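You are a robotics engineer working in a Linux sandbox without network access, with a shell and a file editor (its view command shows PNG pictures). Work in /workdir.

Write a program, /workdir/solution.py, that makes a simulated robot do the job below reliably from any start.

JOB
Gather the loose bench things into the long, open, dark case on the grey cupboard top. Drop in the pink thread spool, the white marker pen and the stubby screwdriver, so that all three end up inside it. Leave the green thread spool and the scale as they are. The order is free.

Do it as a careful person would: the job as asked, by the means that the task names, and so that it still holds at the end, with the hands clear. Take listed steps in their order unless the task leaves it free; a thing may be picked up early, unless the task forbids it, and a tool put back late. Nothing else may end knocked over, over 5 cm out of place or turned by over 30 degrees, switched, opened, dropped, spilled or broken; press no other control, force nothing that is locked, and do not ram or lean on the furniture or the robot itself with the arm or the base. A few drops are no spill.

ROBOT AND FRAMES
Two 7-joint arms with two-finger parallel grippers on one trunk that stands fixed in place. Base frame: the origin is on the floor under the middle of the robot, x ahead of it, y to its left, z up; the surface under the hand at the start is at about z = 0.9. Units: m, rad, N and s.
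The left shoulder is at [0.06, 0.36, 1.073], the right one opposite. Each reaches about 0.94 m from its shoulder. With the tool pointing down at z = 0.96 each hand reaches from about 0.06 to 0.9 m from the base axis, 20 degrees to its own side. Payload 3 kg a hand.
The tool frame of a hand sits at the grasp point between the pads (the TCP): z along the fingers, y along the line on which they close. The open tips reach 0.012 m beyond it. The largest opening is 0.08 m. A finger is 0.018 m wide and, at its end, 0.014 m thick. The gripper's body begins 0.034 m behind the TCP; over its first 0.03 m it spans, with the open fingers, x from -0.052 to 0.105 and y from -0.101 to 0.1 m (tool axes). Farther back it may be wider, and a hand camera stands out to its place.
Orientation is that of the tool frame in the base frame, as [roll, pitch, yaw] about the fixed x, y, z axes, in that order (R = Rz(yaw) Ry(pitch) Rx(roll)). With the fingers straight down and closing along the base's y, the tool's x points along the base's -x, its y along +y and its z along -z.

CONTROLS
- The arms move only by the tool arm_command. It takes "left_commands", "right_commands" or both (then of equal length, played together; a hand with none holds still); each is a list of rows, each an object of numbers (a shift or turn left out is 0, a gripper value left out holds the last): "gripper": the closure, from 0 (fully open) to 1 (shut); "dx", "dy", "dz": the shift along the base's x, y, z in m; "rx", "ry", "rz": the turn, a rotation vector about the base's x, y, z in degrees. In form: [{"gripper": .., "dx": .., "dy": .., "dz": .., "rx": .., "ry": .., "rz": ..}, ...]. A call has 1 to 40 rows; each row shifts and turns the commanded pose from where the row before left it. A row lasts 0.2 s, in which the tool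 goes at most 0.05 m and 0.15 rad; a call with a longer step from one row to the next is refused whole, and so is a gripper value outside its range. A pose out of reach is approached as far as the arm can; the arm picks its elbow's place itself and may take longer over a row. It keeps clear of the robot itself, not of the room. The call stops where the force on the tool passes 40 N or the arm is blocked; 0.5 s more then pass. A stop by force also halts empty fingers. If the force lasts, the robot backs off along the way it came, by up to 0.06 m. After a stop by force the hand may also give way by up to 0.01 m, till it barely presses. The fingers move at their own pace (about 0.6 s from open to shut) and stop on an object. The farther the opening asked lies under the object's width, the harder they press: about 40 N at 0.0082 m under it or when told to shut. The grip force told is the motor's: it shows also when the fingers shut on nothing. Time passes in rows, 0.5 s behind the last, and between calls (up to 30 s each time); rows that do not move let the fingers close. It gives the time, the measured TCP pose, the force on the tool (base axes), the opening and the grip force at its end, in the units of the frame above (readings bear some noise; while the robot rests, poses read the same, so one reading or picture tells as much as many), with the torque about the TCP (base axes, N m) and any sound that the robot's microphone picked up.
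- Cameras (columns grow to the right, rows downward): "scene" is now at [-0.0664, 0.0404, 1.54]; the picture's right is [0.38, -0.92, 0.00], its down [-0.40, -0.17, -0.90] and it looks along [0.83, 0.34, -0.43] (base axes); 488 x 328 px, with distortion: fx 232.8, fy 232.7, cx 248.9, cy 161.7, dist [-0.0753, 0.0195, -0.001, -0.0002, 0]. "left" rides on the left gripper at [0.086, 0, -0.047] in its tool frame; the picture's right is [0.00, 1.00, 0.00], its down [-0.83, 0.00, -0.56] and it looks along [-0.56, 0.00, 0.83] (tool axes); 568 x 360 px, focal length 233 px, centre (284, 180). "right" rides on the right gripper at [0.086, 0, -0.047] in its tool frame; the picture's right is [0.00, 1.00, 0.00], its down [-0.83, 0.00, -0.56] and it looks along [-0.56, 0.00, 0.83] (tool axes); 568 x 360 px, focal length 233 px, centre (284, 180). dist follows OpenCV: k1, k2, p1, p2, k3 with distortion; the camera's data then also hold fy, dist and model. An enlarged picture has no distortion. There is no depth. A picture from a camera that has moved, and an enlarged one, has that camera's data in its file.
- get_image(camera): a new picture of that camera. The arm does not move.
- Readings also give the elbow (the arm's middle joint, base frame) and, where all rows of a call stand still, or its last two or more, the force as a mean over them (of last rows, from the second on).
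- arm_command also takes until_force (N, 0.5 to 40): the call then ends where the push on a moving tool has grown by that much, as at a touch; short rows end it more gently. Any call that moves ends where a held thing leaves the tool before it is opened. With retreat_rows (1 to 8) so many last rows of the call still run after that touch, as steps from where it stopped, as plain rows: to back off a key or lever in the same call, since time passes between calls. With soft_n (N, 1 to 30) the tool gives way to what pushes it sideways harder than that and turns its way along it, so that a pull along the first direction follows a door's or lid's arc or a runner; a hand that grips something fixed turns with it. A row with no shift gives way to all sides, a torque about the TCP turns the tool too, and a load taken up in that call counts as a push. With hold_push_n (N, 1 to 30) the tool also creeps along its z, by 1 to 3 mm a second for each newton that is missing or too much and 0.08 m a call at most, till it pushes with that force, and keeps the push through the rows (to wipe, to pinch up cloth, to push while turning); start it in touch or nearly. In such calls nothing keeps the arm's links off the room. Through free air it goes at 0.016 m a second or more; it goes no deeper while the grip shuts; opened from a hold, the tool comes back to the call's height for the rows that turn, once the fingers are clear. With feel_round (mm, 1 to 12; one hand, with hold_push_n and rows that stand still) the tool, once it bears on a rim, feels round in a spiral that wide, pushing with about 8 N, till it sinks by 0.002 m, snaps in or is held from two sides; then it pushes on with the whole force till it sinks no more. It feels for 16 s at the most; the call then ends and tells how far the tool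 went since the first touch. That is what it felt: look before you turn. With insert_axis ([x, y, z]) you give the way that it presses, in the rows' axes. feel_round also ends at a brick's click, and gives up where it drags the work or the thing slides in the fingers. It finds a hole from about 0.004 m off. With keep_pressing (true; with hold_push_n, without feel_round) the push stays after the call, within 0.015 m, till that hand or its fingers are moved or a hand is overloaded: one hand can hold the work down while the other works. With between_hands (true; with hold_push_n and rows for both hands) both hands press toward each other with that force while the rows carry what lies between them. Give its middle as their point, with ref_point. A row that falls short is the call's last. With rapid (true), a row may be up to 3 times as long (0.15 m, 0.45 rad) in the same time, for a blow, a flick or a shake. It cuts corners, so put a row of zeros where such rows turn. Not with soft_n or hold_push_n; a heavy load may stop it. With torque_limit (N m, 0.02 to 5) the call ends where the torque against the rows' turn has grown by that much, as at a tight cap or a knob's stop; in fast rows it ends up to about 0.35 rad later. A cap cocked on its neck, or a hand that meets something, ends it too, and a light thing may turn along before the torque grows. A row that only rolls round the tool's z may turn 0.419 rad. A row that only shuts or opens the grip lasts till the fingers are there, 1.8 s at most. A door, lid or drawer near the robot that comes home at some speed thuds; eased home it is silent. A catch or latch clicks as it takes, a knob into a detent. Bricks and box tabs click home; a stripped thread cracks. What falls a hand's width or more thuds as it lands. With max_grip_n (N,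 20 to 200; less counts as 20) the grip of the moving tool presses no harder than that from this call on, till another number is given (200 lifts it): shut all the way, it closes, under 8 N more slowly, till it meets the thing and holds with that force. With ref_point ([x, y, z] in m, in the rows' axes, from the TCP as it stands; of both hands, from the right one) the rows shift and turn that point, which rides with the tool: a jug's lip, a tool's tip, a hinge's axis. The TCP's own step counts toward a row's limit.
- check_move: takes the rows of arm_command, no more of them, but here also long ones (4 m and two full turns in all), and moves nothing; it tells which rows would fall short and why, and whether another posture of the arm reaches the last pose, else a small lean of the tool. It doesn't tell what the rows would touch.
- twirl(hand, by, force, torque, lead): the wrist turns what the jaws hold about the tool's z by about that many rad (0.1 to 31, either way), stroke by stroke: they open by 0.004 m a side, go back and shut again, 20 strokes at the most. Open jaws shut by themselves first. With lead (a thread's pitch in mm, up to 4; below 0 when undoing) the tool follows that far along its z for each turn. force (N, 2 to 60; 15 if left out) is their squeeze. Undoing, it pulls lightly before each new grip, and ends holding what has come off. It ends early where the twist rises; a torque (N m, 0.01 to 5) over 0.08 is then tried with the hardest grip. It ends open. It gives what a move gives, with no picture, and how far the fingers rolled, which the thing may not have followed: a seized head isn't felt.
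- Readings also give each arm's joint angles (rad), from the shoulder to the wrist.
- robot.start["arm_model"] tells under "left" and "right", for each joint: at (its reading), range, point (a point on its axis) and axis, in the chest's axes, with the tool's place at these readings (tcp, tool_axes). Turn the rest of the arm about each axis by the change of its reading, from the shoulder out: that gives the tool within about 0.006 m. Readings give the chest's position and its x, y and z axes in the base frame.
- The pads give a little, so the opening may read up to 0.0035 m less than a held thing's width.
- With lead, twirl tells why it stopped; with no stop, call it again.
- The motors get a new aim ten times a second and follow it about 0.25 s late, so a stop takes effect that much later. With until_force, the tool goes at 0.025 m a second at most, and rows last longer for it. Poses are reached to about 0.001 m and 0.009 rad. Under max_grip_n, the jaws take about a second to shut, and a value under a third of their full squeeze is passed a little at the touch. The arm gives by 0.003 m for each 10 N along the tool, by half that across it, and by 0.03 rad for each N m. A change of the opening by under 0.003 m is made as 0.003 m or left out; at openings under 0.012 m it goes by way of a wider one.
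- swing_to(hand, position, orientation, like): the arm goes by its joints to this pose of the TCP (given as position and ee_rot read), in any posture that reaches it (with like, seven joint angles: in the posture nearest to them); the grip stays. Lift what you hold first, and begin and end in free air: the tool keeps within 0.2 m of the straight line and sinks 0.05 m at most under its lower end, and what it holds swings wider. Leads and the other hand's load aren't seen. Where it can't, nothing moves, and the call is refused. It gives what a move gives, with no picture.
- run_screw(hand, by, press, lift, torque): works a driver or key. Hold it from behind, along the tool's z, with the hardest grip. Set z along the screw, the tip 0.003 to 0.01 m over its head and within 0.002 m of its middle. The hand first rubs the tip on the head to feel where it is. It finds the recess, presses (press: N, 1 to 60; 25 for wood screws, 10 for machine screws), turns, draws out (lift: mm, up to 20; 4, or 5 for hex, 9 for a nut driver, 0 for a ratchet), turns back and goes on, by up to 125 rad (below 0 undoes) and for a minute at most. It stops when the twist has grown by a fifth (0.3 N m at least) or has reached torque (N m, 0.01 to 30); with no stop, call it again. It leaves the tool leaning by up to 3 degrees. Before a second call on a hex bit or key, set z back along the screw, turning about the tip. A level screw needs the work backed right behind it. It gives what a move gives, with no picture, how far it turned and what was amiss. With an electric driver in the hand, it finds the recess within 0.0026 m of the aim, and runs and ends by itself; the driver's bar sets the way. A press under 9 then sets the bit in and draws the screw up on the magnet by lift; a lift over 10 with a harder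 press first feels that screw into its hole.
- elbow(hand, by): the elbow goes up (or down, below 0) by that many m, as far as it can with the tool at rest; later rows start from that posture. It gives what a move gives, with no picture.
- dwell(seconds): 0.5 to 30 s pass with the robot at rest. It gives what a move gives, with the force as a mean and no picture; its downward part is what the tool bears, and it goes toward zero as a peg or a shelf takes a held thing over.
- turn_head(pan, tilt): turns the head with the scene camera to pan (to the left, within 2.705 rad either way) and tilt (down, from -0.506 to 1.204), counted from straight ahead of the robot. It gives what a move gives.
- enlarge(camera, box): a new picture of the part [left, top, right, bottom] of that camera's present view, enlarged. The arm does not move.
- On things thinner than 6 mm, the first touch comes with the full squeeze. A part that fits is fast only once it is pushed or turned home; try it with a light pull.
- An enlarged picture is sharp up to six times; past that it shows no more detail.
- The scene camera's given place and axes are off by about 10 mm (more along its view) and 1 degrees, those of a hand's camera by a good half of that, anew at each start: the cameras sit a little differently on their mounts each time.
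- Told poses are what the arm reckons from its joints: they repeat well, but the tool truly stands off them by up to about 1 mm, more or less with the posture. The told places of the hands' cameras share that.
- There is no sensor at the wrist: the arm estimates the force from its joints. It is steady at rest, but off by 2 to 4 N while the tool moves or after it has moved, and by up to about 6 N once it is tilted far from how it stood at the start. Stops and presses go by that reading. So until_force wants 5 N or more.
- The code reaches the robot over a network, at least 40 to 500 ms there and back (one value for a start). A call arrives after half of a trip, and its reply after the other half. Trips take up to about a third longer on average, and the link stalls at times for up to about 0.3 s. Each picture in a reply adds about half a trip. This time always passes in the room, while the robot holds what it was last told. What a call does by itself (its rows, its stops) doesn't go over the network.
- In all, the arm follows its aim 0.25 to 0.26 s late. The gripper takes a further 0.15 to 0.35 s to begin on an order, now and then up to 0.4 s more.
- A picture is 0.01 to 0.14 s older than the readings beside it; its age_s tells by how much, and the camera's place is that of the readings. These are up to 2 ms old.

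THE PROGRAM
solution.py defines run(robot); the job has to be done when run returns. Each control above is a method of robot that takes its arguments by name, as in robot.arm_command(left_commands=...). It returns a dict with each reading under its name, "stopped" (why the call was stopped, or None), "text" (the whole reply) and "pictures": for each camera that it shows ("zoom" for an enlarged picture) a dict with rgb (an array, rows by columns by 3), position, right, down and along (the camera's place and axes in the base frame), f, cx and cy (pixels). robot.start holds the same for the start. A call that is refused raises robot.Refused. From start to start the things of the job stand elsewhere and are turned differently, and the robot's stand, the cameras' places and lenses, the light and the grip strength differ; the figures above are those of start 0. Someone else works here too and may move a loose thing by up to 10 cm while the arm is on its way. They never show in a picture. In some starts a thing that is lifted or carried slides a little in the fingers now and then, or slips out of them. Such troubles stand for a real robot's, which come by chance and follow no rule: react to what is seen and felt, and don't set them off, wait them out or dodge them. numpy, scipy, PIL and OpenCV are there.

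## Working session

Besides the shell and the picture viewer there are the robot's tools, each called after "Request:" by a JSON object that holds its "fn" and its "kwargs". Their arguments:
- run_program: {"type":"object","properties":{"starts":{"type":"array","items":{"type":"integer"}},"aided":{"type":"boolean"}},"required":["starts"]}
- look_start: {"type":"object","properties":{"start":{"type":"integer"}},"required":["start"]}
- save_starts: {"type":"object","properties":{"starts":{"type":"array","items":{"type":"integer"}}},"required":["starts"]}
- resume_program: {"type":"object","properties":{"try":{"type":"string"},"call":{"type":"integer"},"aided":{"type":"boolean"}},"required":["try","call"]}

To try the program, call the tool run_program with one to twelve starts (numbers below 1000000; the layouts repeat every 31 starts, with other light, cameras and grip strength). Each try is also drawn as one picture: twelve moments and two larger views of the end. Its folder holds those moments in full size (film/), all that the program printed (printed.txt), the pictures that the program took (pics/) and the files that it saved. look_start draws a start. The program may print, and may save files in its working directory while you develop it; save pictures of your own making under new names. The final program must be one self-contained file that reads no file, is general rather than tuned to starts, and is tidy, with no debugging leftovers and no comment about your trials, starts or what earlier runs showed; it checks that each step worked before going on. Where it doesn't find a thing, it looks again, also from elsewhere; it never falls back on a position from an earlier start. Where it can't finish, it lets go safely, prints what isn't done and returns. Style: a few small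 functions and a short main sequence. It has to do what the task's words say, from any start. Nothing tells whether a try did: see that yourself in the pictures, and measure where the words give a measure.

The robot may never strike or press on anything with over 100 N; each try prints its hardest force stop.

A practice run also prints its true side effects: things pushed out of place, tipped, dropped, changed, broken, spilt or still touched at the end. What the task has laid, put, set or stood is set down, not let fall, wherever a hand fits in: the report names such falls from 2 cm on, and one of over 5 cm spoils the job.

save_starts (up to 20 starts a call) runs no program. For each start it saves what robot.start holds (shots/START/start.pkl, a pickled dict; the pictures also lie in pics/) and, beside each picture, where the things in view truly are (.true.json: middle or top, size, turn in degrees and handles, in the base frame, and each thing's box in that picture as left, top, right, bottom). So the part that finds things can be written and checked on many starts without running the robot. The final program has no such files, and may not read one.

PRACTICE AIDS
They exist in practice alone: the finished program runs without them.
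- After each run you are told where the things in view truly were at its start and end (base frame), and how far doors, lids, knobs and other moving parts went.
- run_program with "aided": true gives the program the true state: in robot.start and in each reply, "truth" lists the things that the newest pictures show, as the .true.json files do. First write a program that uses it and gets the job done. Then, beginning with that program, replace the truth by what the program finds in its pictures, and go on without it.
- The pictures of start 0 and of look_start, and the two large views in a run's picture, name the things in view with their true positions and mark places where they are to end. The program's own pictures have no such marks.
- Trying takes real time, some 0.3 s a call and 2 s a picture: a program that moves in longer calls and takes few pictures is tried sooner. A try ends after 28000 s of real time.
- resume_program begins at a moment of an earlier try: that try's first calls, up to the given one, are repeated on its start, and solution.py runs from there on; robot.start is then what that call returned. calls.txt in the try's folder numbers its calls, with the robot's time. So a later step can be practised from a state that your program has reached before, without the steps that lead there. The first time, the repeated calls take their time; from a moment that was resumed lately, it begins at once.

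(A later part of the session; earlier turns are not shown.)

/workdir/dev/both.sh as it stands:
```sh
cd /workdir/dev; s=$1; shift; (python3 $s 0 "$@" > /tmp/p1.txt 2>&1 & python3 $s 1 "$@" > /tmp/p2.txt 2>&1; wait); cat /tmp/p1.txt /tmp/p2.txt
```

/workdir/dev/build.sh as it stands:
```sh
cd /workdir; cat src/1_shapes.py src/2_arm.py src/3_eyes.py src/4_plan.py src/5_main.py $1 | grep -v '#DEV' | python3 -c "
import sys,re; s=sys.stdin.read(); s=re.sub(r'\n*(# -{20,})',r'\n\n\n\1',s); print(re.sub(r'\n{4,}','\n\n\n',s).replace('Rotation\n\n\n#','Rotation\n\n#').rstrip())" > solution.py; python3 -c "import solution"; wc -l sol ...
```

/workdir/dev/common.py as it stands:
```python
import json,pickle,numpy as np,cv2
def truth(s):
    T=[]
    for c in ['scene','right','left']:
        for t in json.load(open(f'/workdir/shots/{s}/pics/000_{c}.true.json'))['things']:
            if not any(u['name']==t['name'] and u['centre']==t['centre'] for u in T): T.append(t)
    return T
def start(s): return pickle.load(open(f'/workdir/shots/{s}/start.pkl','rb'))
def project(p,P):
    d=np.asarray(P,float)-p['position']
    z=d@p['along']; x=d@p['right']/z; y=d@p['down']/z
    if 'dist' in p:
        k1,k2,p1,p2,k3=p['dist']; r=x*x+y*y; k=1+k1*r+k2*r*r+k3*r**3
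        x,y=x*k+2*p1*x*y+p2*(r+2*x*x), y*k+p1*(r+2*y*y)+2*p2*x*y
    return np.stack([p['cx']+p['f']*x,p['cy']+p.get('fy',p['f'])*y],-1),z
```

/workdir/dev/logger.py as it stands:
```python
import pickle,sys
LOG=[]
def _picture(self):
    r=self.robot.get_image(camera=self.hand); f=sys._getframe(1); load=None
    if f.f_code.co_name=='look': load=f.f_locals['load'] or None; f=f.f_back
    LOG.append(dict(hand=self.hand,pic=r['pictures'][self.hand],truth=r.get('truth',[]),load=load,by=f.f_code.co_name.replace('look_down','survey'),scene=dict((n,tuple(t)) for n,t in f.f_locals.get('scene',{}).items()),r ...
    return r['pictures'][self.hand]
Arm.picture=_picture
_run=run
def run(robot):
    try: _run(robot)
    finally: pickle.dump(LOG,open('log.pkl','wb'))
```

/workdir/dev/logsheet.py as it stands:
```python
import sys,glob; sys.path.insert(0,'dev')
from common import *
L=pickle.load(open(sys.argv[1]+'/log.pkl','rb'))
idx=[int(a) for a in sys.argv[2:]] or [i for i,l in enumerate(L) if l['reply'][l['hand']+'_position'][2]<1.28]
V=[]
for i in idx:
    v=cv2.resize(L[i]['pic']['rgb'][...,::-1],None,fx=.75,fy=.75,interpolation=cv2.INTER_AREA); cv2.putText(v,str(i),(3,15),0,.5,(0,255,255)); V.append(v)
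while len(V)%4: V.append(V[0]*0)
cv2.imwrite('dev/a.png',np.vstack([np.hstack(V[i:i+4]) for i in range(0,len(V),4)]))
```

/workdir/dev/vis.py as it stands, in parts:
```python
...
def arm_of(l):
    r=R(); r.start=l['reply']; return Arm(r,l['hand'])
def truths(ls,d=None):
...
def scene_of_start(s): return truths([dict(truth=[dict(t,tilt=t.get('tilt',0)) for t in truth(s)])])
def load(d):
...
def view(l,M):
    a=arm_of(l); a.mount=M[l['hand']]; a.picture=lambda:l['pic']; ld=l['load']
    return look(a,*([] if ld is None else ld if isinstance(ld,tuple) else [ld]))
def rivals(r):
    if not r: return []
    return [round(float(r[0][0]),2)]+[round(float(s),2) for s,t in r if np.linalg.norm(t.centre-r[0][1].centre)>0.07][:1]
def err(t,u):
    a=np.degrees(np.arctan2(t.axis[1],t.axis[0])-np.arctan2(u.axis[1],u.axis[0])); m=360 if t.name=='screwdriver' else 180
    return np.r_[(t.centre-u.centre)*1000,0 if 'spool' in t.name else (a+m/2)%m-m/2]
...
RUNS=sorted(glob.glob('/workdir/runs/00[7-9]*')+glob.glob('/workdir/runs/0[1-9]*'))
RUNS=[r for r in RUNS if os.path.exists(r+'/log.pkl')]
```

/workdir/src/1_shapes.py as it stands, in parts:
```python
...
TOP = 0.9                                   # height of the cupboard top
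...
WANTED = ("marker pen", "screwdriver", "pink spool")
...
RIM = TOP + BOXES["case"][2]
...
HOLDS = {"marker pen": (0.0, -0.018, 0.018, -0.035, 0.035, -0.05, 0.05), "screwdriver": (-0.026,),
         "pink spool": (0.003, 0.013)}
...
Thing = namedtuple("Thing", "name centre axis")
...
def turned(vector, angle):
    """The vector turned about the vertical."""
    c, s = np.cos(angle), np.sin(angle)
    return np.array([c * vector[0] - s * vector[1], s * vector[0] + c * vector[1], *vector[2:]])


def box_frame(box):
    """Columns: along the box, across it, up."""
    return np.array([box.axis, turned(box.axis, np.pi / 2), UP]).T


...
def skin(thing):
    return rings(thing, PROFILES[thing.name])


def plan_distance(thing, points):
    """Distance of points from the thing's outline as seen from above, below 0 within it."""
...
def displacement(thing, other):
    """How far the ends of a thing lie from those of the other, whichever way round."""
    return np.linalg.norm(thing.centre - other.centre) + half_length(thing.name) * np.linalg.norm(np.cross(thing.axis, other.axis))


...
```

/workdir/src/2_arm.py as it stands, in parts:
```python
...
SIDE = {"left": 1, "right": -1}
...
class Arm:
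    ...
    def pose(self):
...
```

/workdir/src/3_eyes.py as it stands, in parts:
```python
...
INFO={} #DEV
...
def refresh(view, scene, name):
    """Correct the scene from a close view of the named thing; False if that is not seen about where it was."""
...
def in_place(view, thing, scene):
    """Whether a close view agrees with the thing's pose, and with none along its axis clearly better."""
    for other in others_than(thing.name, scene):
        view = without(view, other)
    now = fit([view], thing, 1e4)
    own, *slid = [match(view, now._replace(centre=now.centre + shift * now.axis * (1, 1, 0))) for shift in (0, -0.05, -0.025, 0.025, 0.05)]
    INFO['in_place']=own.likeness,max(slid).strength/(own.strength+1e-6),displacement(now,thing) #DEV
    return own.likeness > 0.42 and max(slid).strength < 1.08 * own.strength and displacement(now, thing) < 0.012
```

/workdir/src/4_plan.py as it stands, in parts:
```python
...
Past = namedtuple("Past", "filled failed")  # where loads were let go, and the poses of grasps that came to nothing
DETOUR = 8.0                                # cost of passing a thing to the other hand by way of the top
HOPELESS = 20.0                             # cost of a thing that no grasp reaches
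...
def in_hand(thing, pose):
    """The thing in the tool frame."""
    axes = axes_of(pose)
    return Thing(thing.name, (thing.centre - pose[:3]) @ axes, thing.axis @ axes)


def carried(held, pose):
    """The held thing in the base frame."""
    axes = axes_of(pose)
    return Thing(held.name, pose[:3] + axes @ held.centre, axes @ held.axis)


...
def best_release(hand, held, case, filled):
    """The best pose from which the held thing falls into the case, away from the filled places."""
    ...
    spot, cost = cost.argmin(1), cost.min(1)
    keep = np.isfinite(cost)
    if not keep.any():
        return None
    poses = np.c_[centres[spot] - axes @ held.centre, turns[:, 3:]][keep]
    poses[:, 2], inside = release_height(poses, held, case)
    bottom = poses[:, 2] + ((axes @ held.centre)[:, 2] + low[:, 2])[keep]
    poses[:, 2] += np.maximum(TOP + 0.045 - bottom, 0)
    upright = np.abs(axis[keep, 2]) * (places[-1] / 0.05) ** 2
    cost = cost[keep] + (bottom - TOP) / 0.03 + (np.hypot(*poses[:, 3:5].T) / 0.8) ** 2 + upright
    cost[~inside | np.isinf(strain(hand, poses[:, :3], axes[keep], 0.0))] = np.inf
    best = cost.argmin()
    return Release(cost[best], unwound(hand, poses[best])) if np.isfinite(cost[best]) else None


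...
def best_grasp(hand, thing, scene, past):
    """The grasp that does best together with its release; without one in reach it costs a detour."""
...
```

View /workdir/runs/009_start49/film.png

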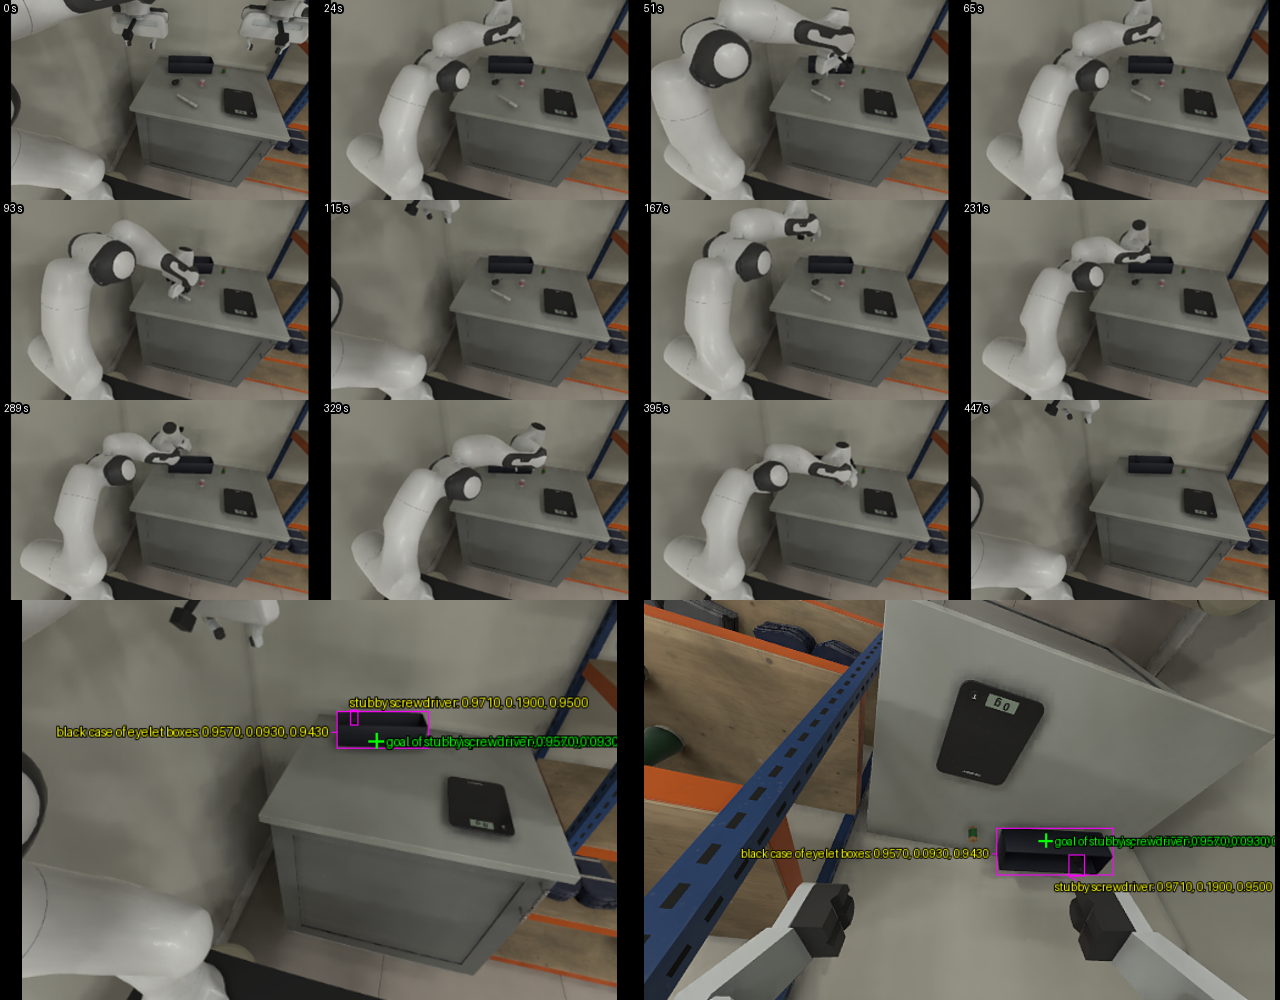

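```bash
cd /workdir/dev; cat > story.py <<'E'
from vis import *
import sys
for d in sys.argv[1:]:
    d=sorted(glob.glob('/workdir/runs/*'+d))[-1]; L,M=load(d); print(d,[None if m is None else (np.r_[m[0]*1000,np.degrees(m[1])]) for m in M.values()]); last={}
    for i,l in enumerate(L):
        a=arm_of(l); T=truths([l],d); S={n:Thing(*t) for n,t in l.get('scene',{}).items()}; s=''
        for n in T:
            if n in last and displacement(T[n],last[n])>0.003 and not(n in WANTED and (l['by']=='drop_in' or L[i-2]['by']=='drop_in' or L[i-1]['by']=='drop_in' or 'case' in last and plan_distance(last['case'],T[n].centre)<0)): s+=f' MOVED {n} {(T[n].centre-last[n].centre)*1000}'
            last[n]=T[n]
        if l['by'] in('approach','pick_up','push_free'):
            n=min([n for n in WANTED if n in S],key=lambda n:np.linalg.norm((S[n].centre-a.pose[:3])[:2]))
            if l['by']=='pick_up': ok=in_place(view(l,M),S[n],S); s+=f' {n} {ok} %.2f %.2f %.3f'%INFO['in_place']+(f' err {err(S[n],T[n])}' if n in T else '')
            else: ok=refresh(view(l,M),dict(S),n); s+=f' {n} {ok} {rivals(INFO[n])} tilt %.0f'%np.degrees(np.hypot(*a.pose[3:5]))
        if l['by']=='drop_in': ok=in_place(view(l,M),S['case'],{}); s+=f' {ok} %.2f %.2f %.3f'%INFO['in_place']+' tilt %.0f'%np.degrees(np.hypot(*a.pose[3:5]))+(f' err {err(S["case"],T["case"])}' if 'case' in T else '')
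        if s: print('  ',i,l['hand'][0],l['by'],s)
E
python3 story.py start49 start45 start46
```

```text
/workdir/runs/009_start49 [array([ 9.4, -3. , -8.3, -0. ]), array([-1.4,  3.3,  4.2, -0.7])]
   3 l approach  marker pen True [0.84, 0.2] tilt 0
   4 l pick_up  MOVED marker pen [39. 42.  0.] marker pen False 0.65 1.41 0.016 err [-39.8 -42.9   0.   -3.7]
   8 l approach  marker pen True [0.8] tilt 0
   9 l pick_up  marker pen True 0.75 0.77 0.001 err [ 0.7 -1.3  0.  -1. ]
   10 l pick_up  marker pen False 0.37 0.87 0.004 err [ 0.7 -1.3  0.  -1. ]
   18 l approach  marker pen True [0.81] tilt 0
   19 l pick_up  marker pen True 0.87 0.81 0.001 err [-1.  -1.9  0.  -1. ]
   20 l pick_up  marker pen True 0.85 0.91 0.002 err [-1.  -1.9  0.  -1. ]
   21 l drop_in  True 0.84 0.87 0.009 tilt 42 err [-0.9  0.8  0.  -0.5]
   25 l approach  screwdriver True [0.82] tilt 0
   26 l pick_up  screwdriver True 0.86 0.48 0.001 err [-0.3  0.8 -4.1 -2.7]
   27 l pick_up  screwdriver True 0.78 0.36 0.004 err [-0.3  0.8 -4.1 -2.7]
   28 l drop_in  True 0.86 0.97 0.004 tilt 49 err [-0.7  2.5  0.  -0.3]
   32 l approach  pink spool True [0.72] tilt 16
   33 l pick_up  pink spool True 0.75 1.00 0.001 err [-0.9 -1.4  0.5  0. ]
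   34 l pick_up  pink spool False 0.42 1.00 0.000 err [-0.9 -1.4  0.5  0. ]
   38 l approach  pink spool True [0.84] tilt 8
   39 l approach  pink spool True [0.77] tilt 16
   40 l pick_up  pink spool True 0.69 1.00 0.001 err [-1.4 -1.9  0.5  0. ]
   41 l pick_up  pink spool True 0.58 1.00 0.001 err [-1.4 -1.9  0.5  0. ]
   42 l drop_in  False 0.50 0.53 0.020 tilt 35 err [-0.5  2.1  0.  -0.2]
   43 l drop_in  True 0.87 0.78 0.003 tilt 28 err [-0.5  2.1  0.  -0.2]
/workdir/runs/009_start45 [array([ 1.3, -6. ,  7.9,  0.9]), array([ 1.5,  2.4, 14.7, -0.3])]
   3 l approach  screwdriver True [0.78] tilt 20
   4 l pick_up  screwdriver True 0.82 0.51 0.002 err [ 4.6  2.8 -4.1 -0.5]
   5 l pick_up  screwdriver True 0.78 0.86 0.004 err [ 4.6  2.8 -4.1 -0.5]
   6 l drop_in  True 0.68 0.86 0.010 tilt 35 err [-2.3  2.7  0.  -1. ]
   10 l approach  marker pen True [0.5, 0.31] tilt 0
   11 l pick_up  marker pen True 0.65 0.74 0.001 err [ 2.7 -2.5  0.  -0.9]
   12 l pick_up  marker pen False 0.33 0.81 0.007 err [ 2.7 -2.5  0.  -0.9]
   16 l approach  marker pen True [0.71, 0.35] tilt 0
   17 l pick_up  marker pen True 0.81 0.90 0.001 err [-1.9  0.2  0.  -1.4]
   18 l pick_up  marker pen True 0.75 0.99 0.002 err [-1.9  0.2  0.  -1.4]
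   19 l drop_in  True 0.84 0.97 0.011 tilt 35 err [-2.5  2.5  0.  -1.3]
   23 r approach  pink spool True [0.86] tilt 16
   24 r pick_up  pink spool True 0.90 1.00 0.001 err [-2.7 -1.   0.5  0. ]
   25 r pick_up  pink spool True 0.95 1.00 0.003 err [-2.7 -1.   0.5  0. ]
   26 r drop_in  False 0.62 0.55 0.015 tilt 35 err [-2.8  2.3  0.  -1.3]
   27 r drop_in  True 0.86 0.79 0.007 tilt 29 err [-2.8  2.3  0.  -1.3]
/workdir/runs/009_start46 [array([-0.4,  0.8, -5.2,  0.3]), array([-1.5, -1.4,  2.9,  0.2])]
   3 l approach  marker pen True [0.78] tilt 0
   4 l pick_up  marker pen True 0.72 0.78 0.000 err [-2.1 -0.6  0.   0.1]
   5 l pick_up  marker pen True 0.45 0.77 0.003 err [-2.1 -0.6  0.   0.1]
   6 l drop_in  True 0.90 0.98 0.009 tilt 20 err [-0.2  1.1  0.   0.3]
   10 l approach  screwdriver True [0.79] tilt 20
   11 l pick_up  screwdriver True 0.83 0.57 0.001 err [ 1.6  2.4 -4.1 -0. ]
   12 l pick_up  screwdriver True 0.79 0.56 0.003 err [ 1.6  2.4 -4.1 -0. ]
   13 l drop_in  True 0.89 0.79 0.007 tilt 28 err [-0.1  1.3  0.   0. ]
   17 l approach  pink spool True [0.83] tilt 0
   18 l pick_up  MOVED pink spool [  2. -54.   0.] pink spool False -0.00 1.00 0.002 err [-1.7 53.5  0.5  0. ]
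   22 l approach  pink spool True [0.77] tilt 1
   23 l pick_up  pink spool True 0.79 1.00 0.001 err [-0.3 -0.1  0.5  0. ]
   24 l pick_up  pink spool True 0.51 1.00 0.002 err [-0.3 -0.1  0.5  0. ]
   25 l drop_in  False 0.84 0.86 0.014 tilt 35 err [1.1 1.6 0.  0.2]
   26 l drop_in  True 0.89 0.82 0.002 tilt 29 err [1.1 1.6 0.  0.2]
```

```bash
cd /workdir/dev; cat > t_land.py <<'E'
from vis import *
R={n:[] for n in WANTED}
for d in (RUNS if len(sys.argv)<2 else [r for r in RUNS if r.split('/')[-1]>=sys.argv[1]]):
    L=pickle.load(open(d+'/log.pkl','rb'))
    for i,l in enumerate(L):
        if l['by']=='drop_in' and l['load'] is not None and L[i-1]['by']=='pick_up':
            T0=truths([L[i-1],L[i-2]],d); a=arm_of(L[i-1]); n=min([n for n in WANTED if n in T0],key=lambda n:np.linalg.norm((T0[n].centre-a.pose[:3])[:2]))
            t=carried(in_hand(T0[n],a.pose),arm_of(l).pose); F=truths(L[-4:],d); 
            if n in F: R[n].append((np.degrees(np.arcsin(t.axis[2])),np.degrees(np.arcsin(abs(t.axis@box_frame(F['case'])[:,1]))),(skin(t)[:,2].min()-0.05-TOP)*1000,(F[n].centre[2]-TOP)*1000,int(d.split('start')[-1])))
np.set_printoptions(precision=0)
for n in WANTED[:2]: print(n,'elev across drop finalz start'); print(np.array(sorted(R[n])).T.round().astype(int))
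E
python3 t_land.py; cd ..; python3 dev/logsheet.py runs/009_start49 29 30 33 50
```

```text
marker pen elev across drop finalz start
[[-35 -26 -22 -20 -20 -19 -18 -17 -16 -16 -11  -1   3  13  16  20  21  27  35  68]
 [ 10  12   9   6   0   9  12  11  13   9   9   4   6  10   9  12  11  13  14   2]
 [ 62  62  78  79  88  66  64  62  71  79  72 109  79  66  63  74  59  62  61  61]
 [ 14  13  12  14  14  13  12  14  12  12  13  13  12  14  13  12  13  13  13  14]
 [ 39  36  49  44  41  33  46   7  31  45  34  32  40  27  37  42  43  17   4  47]]
screwdriver elev across drop finalz start
[[-76 -64 -63 -62 -61 -55 -54 -48 -47 -46 -46 -46 -46 -45 -45 -44 -43 -37 -28   0]
 [ 14   3  18  11  21  23  30  35  21  19  29  21  30  20  23  22  21  23  20   3]
 [ 60  60  60  61  60  61  69  69  60  61  71  61  72  61  61  61  60  61  70  88]
 [ 18  18  18  13  13  18  18  50  20  13  20  17  20  18  13  20  14  20  16  18]
 [ 41  32  39  42  44   7  45  49  33  43  46  40  47  37  36  34  17  31   4  27]]Traceback (most recent call last):
  File "/workdir/dev/logsheet.py", line 7, in <module>
    v=cv2.resize(L[i]['pic']['rgb'][...,::-1],None,fx=.75,fy=.75,interpolation=cv2.INTER_AREA); cv2.putText(v,str(i),(3,15),0,.5,(0,255,255)); V.append(v)
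                 ~^^^
IndexError: list index out of range
```

View /workdir/dev/a.png

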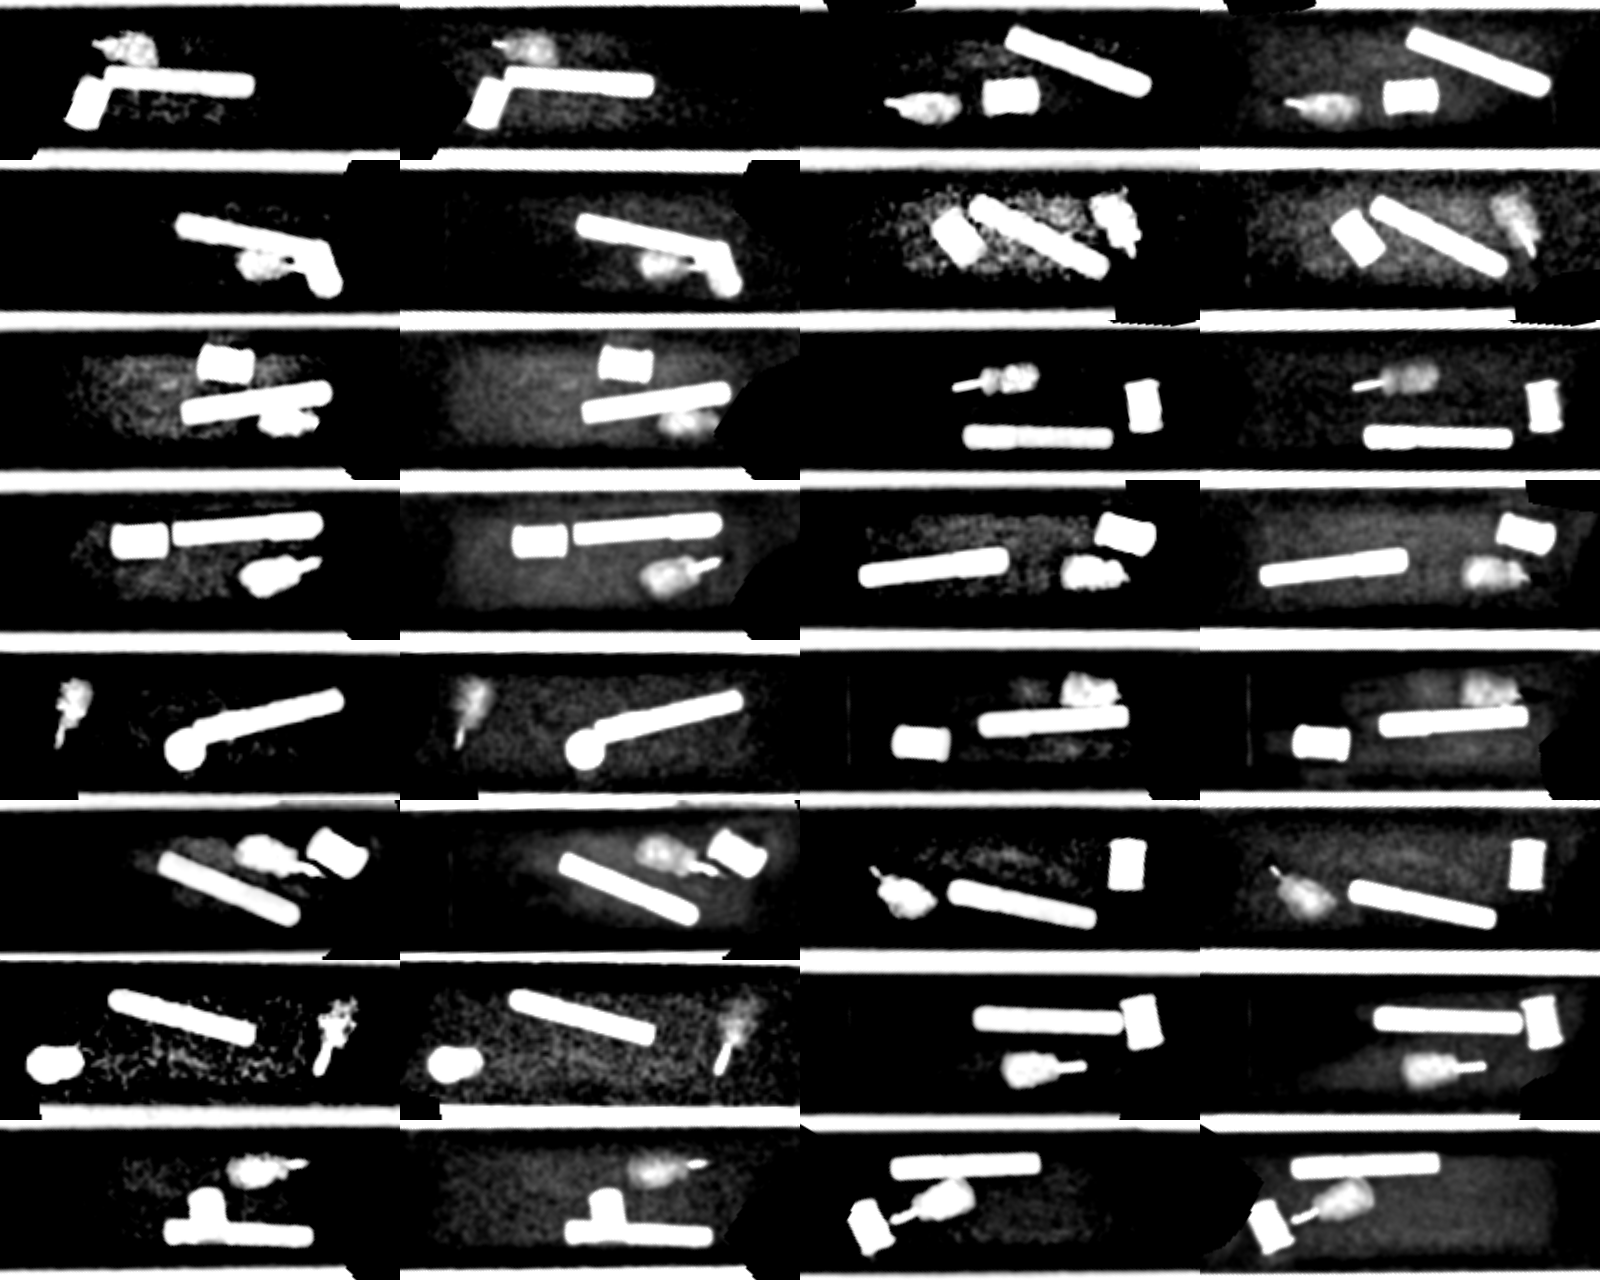

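```bash
cd /workdir; python3 - <<'E'
import pickle,cv2,numpy as np
L=pickle.load(open('/workdir/runs/009_start49/log.pkl','rb')); print([(i,l['by'][:4]) for i,l in enumerate(L)][26:])
idx=[i for i,l in enumerate(L) if l['by']=='survey' and l['reply'][l['hand']+'_position'][2]<1.33][-3:]
idx=[30]+idx
V=[(255*(L[i]['pic']['rgb'][...,::-1]/255)**0.5).astype('u1') for i in idx]
cv2.imwrite('dev/a.png',np.vstack([np.hstack(V[:2]),np.hstack(V[2:])])); print(idx)
for i in idx: print([(t['name'][:8],t['centre'],t['tilt'],t['yaw']) for t in L[i]['truth'] if 'screw' in t['name']])
E
```

```text
[(26, 'surv'), (27, 'surv'), (28, 'appr'), (29, 'pick'), (30, 'pick'), (31, 'drop'), (32, 'surv'), (33, 'surv'), (34, 'surv'), (35, 'appr'), (36, 'pick'), (37, 'pick'), (38, 'surv'), (39, 'surv'), (40, 'surv'), (41, 'appr'), (42, 'appr'), (43, 'pick'), (44, 'pick'), (45, 'drop'), (46, 'drop'), (47, 'surv'), (48, 'surv'), (49, 'surv')]
[30, 34, 40, 49]
[('stubby s', [0.777, 0.147, 0.916], 0, -28.0)]
[('stubby s', [0.971, 0.19, 0.95], 99, 45.0)]
[('stubby s', [0.971, 0.19, 0.95], 99, 45.0)]
[('stubby s', [0.971, 0.19, 0.95], 99, 46.0)]
```

View /workdir/dev/a.png

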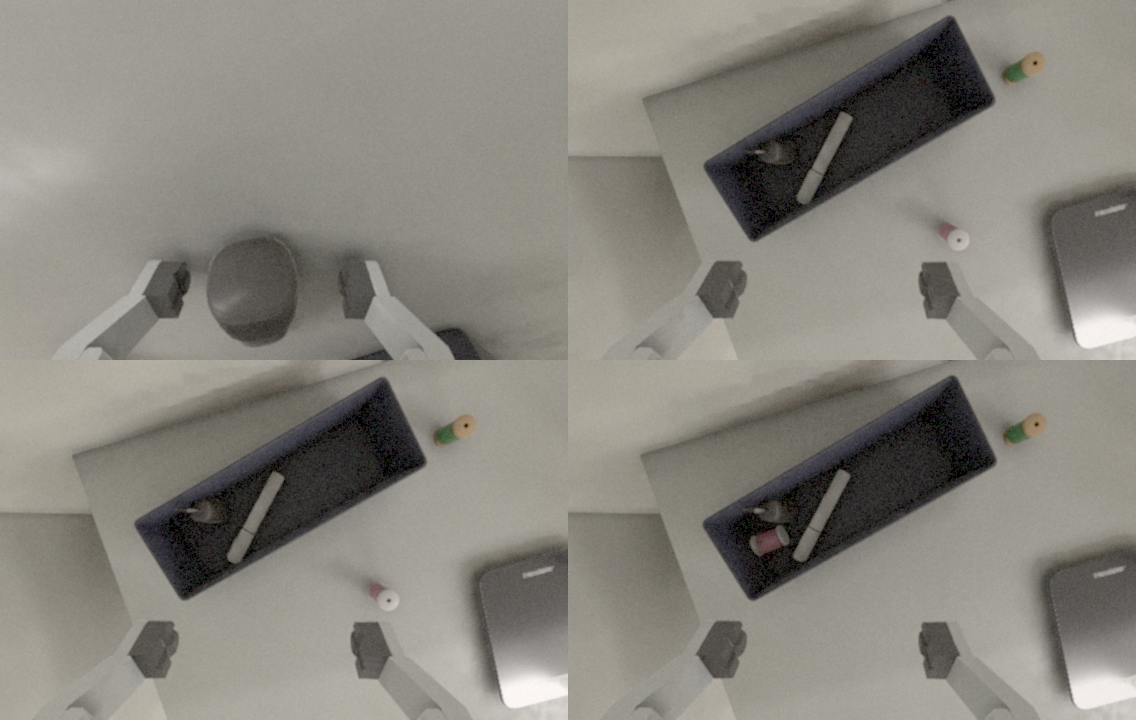

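```bash
cd /workdir; python3 - <<'E'
p='/workdir/src/4_plan.py'; s=open(p).read()
old=s[s.index('    upright = np.abs(axis[keep, 2])'):s.index('    cost[~inside |')]
new='''    height = poses[:, 2] + (axes @ (held.centre + HOLDS[held.name][0] * held.axis))[keep, 2] - RIM
    steep = (axis[keep, 2] / STEEP) ** 2 * (places[-1] > 0.03)
    cost = cost[keep] + 2 + height / 0.03 + (np.hypot(*poses[:, 3:5].T) / 0.8) ** 2 + steep
'''
s=s.replace(old,new).replace('DETOUR = 8.0 ','STEEP=0.5 #DEV\nDETOUR = 8.0 ')
open(p,'w').write(s)
E
cd dev; cat > t_rel.py <<'E'
from vis import *
import vis
for st in [(100,0.7),(0.5,0.35)][int(sys.argv[1])]:
  vis.STEEP=st; R={n:[] for n in WANTED}
  for s in list(range(0,14))+[17,27]:
    try: S=scene_of_start(s)
    except Exception as e: continue
    for n in WANTED[:2]:
        gs=[g for h in SIDE if (g:=best_grasp(h,S[n],S,Past([],[])))]
        if not gs: continue
        g=min(gs,key=lambda g:g.cost); held=in_hand(S[n],g.pose); r=best_release(g.hand,held,S['case'],[])
        if not r: continue
        t=carried(held,r.pose); R[n].append((np.degrees(np.arcsin(t.axis[2])),np.degrees(np.arcsin(abs(t.axis@box_frame(S['case'])[:,1]))),((t.centre+HOLDS[n][0]*t.axis)[2]-TOP)*1000,np.degrees(np.hypot(*r.pose[3:5])),g.cost*10))
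  for n in WANTED[:2]: print(st,n,'elev across com tilt cost*10'); print(np.array(R[n]).T.round().astype(int))
E
sh both.sh t_rel.py
```

```text
100 marker pen elev across com tilt cost*10
[[-17  -1 -19 -13  35  11  19  20 -35   0  34  20  20 -24 -49]
 [ 13   4  13   5  14  13  11  10  10   0   2  11  11   6   4]
 [100 119  95  93  96  94  87  83  95  86 108 105  92 111 120]
 [ 28  49  20  20  35  20  20  20  35  10  49  35  20  35  49]
 [ 33  48  30  26  34  27  28  23  31  22  55  33  25  39  93]]
100 screwdriver elev across com tilt cost*10
[[ 34  61  32  13  40  15  -3  27  20   0  30  42  10  28  19   2]
 [ 10  17  19   1  21   1  22  24  20   0  12  18  19  18  23   3]
 [110 110 109 102 109 103 106 107 108 102 122 112 109 113 107 106]
 [ 28  49  20  20  28  20  20  28  20  20  49  42  10  28  20  10]
 [ 34  54  33  31  35  29  31  33  32  29  47  39  29  35  36  28]]
0.7 marker pen elev across com tilt cost*10
[[-17  -1 -12   2  35  -1   6  20  20   0   1   0   9 -21  20]
 [ 13   4  16   5  14   4  13  10  14   0   0   5  12  13  14]
 [100 119  95  95  96  95  92  83 105  86 121 107  95 105  91]
 [ 28  49  20  20  35  20  20  20  35  10  42  35  20  35  35]
 [ 35  48  32  26  41  27  31  26  36  22  58  34  27  41  98]]
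0.7 screwdriver elev across com tilt cost*10
[[  5  -1   3  -1  19   1  -3   8   7   0   4  -1  10   4  10   2]
 [ 21   4  24   3  20   3  22  22  25   0   1  20  19  24  22   3]
 [111 133 105 103 110 106 106 110 103 102 128 116 108 110 109 106]
 [ 28  56  20  20  28  20  20  28  20  20  49  35  10  28  20  10]
 [ 35  56  34  31  39  30  31  37  34  29  49  40  29  36  36  28]]
0.5 marker pen elev across com tilt cost*10
[[ -4  -1  -4   2 -14  -1   6  -9  20   0   1   0   4  -5  10]
 [ 12   4  15   5   9   4  13  11  14   0   0   5  12  10  13]
 [107 119 102  95 111  95  92  95 105  86 121 107  97 113 101]
 [ 35  49  28  20  35  20  20  20  35  10  42  35  20  42  35]
 [ 35  48  32  26  43  27  31  27  38  22  58  34  27  42  99]]
0.5 screwdriver elev across com tilt cost*10
[[  5  -1   3  -1  10   1  -3   8   7   0   4  -1  10   4   5   2]
 [ 21   4  24   3  24   3  22  22  25   0   1  20  19  24  22   3]
 [111 133 105 103 107 106 106 110 103 102 128 116 108 110 112 106]
 [ 28  56  20  20  28  20  20  28  20  20  49  35  10  28  20  10]
 [ 36  56  34  31  40  30  31  37  34  29  49  40  30  36  37  28]]
0.35 marker pen elev across com tilt cost*10
[[ -4  -1  -4  -1 -10  -1   1  -9  12   0   1   0   4  -5  10]
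 [ 12   4  15   3  16   4  14  11  13   0   0   5  12  10  13]
 [107 119 102  95 111  95  94  95 107  86 121 107  97 113 101]
 [ 35  49  28  20  35  20  20  20  35  10  42  35  20  42  35]
 [ 35  48  33  26  46  27  31  28  41  22  58  34  27  43 100]]
0.35 screwdriver elev across com tilt cost*10
[[  5  -1   3  -1  10   1   2   8   7   0   4  -1   0   4   0   2]
 [ 21   4  24   3  24   3  23  22  25   0   1  20  26  24  21   3]
 [111 133 105 103 107 106 105 110 103 102 128 116 106 110 111 106]
 [ 28  56  20  20  28  20  20  28  20  20  49  35  10  28  28  10]
 [ 36  56  34  31  41  30  31  38  35  29  49  40  31  37  37  28]]
```

```bash
cd /workdir; python3 - <<'E'
p='/workdir/src/4_plan.py'; s=open(p).read()
s=s.replace('STEEP=0.5 #DEV\n','').replace('steep = (axis[keep, 2] / STEEP) ** 2 * (places[-1] > 0.03)','steep = (axis[keep, 2] / 0.5) ** 2 * (places[-1] > 0.03)     # a long thing is to land flat')
open(p,'w').write(s)
p='/workdir/src/3_eyes.py'; s=open(p).read()
s=s.replace('''    return own.likeness > 0.42 and max(slid).strength < 1.08 * own.strength and displacement(now, thing) < 0.012''','''    least, slack = (0.5, 0.022) if thing.name == "case" else (0.27, 0.012)
    return own.likeness > least and max(slid).strength < 1.08 * own.strength and displacement(now, thing) < slack''')
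open(p,'w').write(s)
E
cd dev; cat > t_case.py <<'E'
from vis import *
rng=np.random.default_rng(1); FA=[];n=0;bad=0
for d in RUNS[int(sys.argv[1])::2]:
    L,M=load(d)
    for i,l in enumerate(L):
        if l['by']=='drop_in' and l['load'] is not None and L[i-1]['by']=='pick_up':
            T=truths(L[:i],d); v=view(l,M); c=T['case']; n+=1; bad+=not in_place(v,c,{})
            for k in range(5):
                sh=turned([rng.uniform(0.03,0.1),0,0],rng.uniform(0,7))
                if in_place(v,c._replace(centre=c.centre+sh),{}): FA.append((sh@box_frame(c)*1000).round().astype(int).tolist()[:2])
print(n,'false alarms',bad,'missed',len(FA),'of',5*n,FA)
E
sh both.sh t_case.py; sh build.sh dev/logger.py
```

```text
30 false alarms 1 missed 21 of 150 [[-81, -17], [63, 10], [41, 4], [-72, 12], [32, 8], [-62, -9], [91, -12], [87, -15], [-54, 16], [-48, 1], [-38, 4], [40, -15], [29, 11], [1, -82], [-5, 44], [-96, -14], [-59, -10], [19, -25], [-36, 17], [41, 8], [31, 16]]
30 false alarms 1 missed 8 of 150 [[26, 20], [-34, -27], [76, -21], [85, 11], [67, 11], [39, -9], [91, 32], [-31, -19]]
1026 solution.py
```

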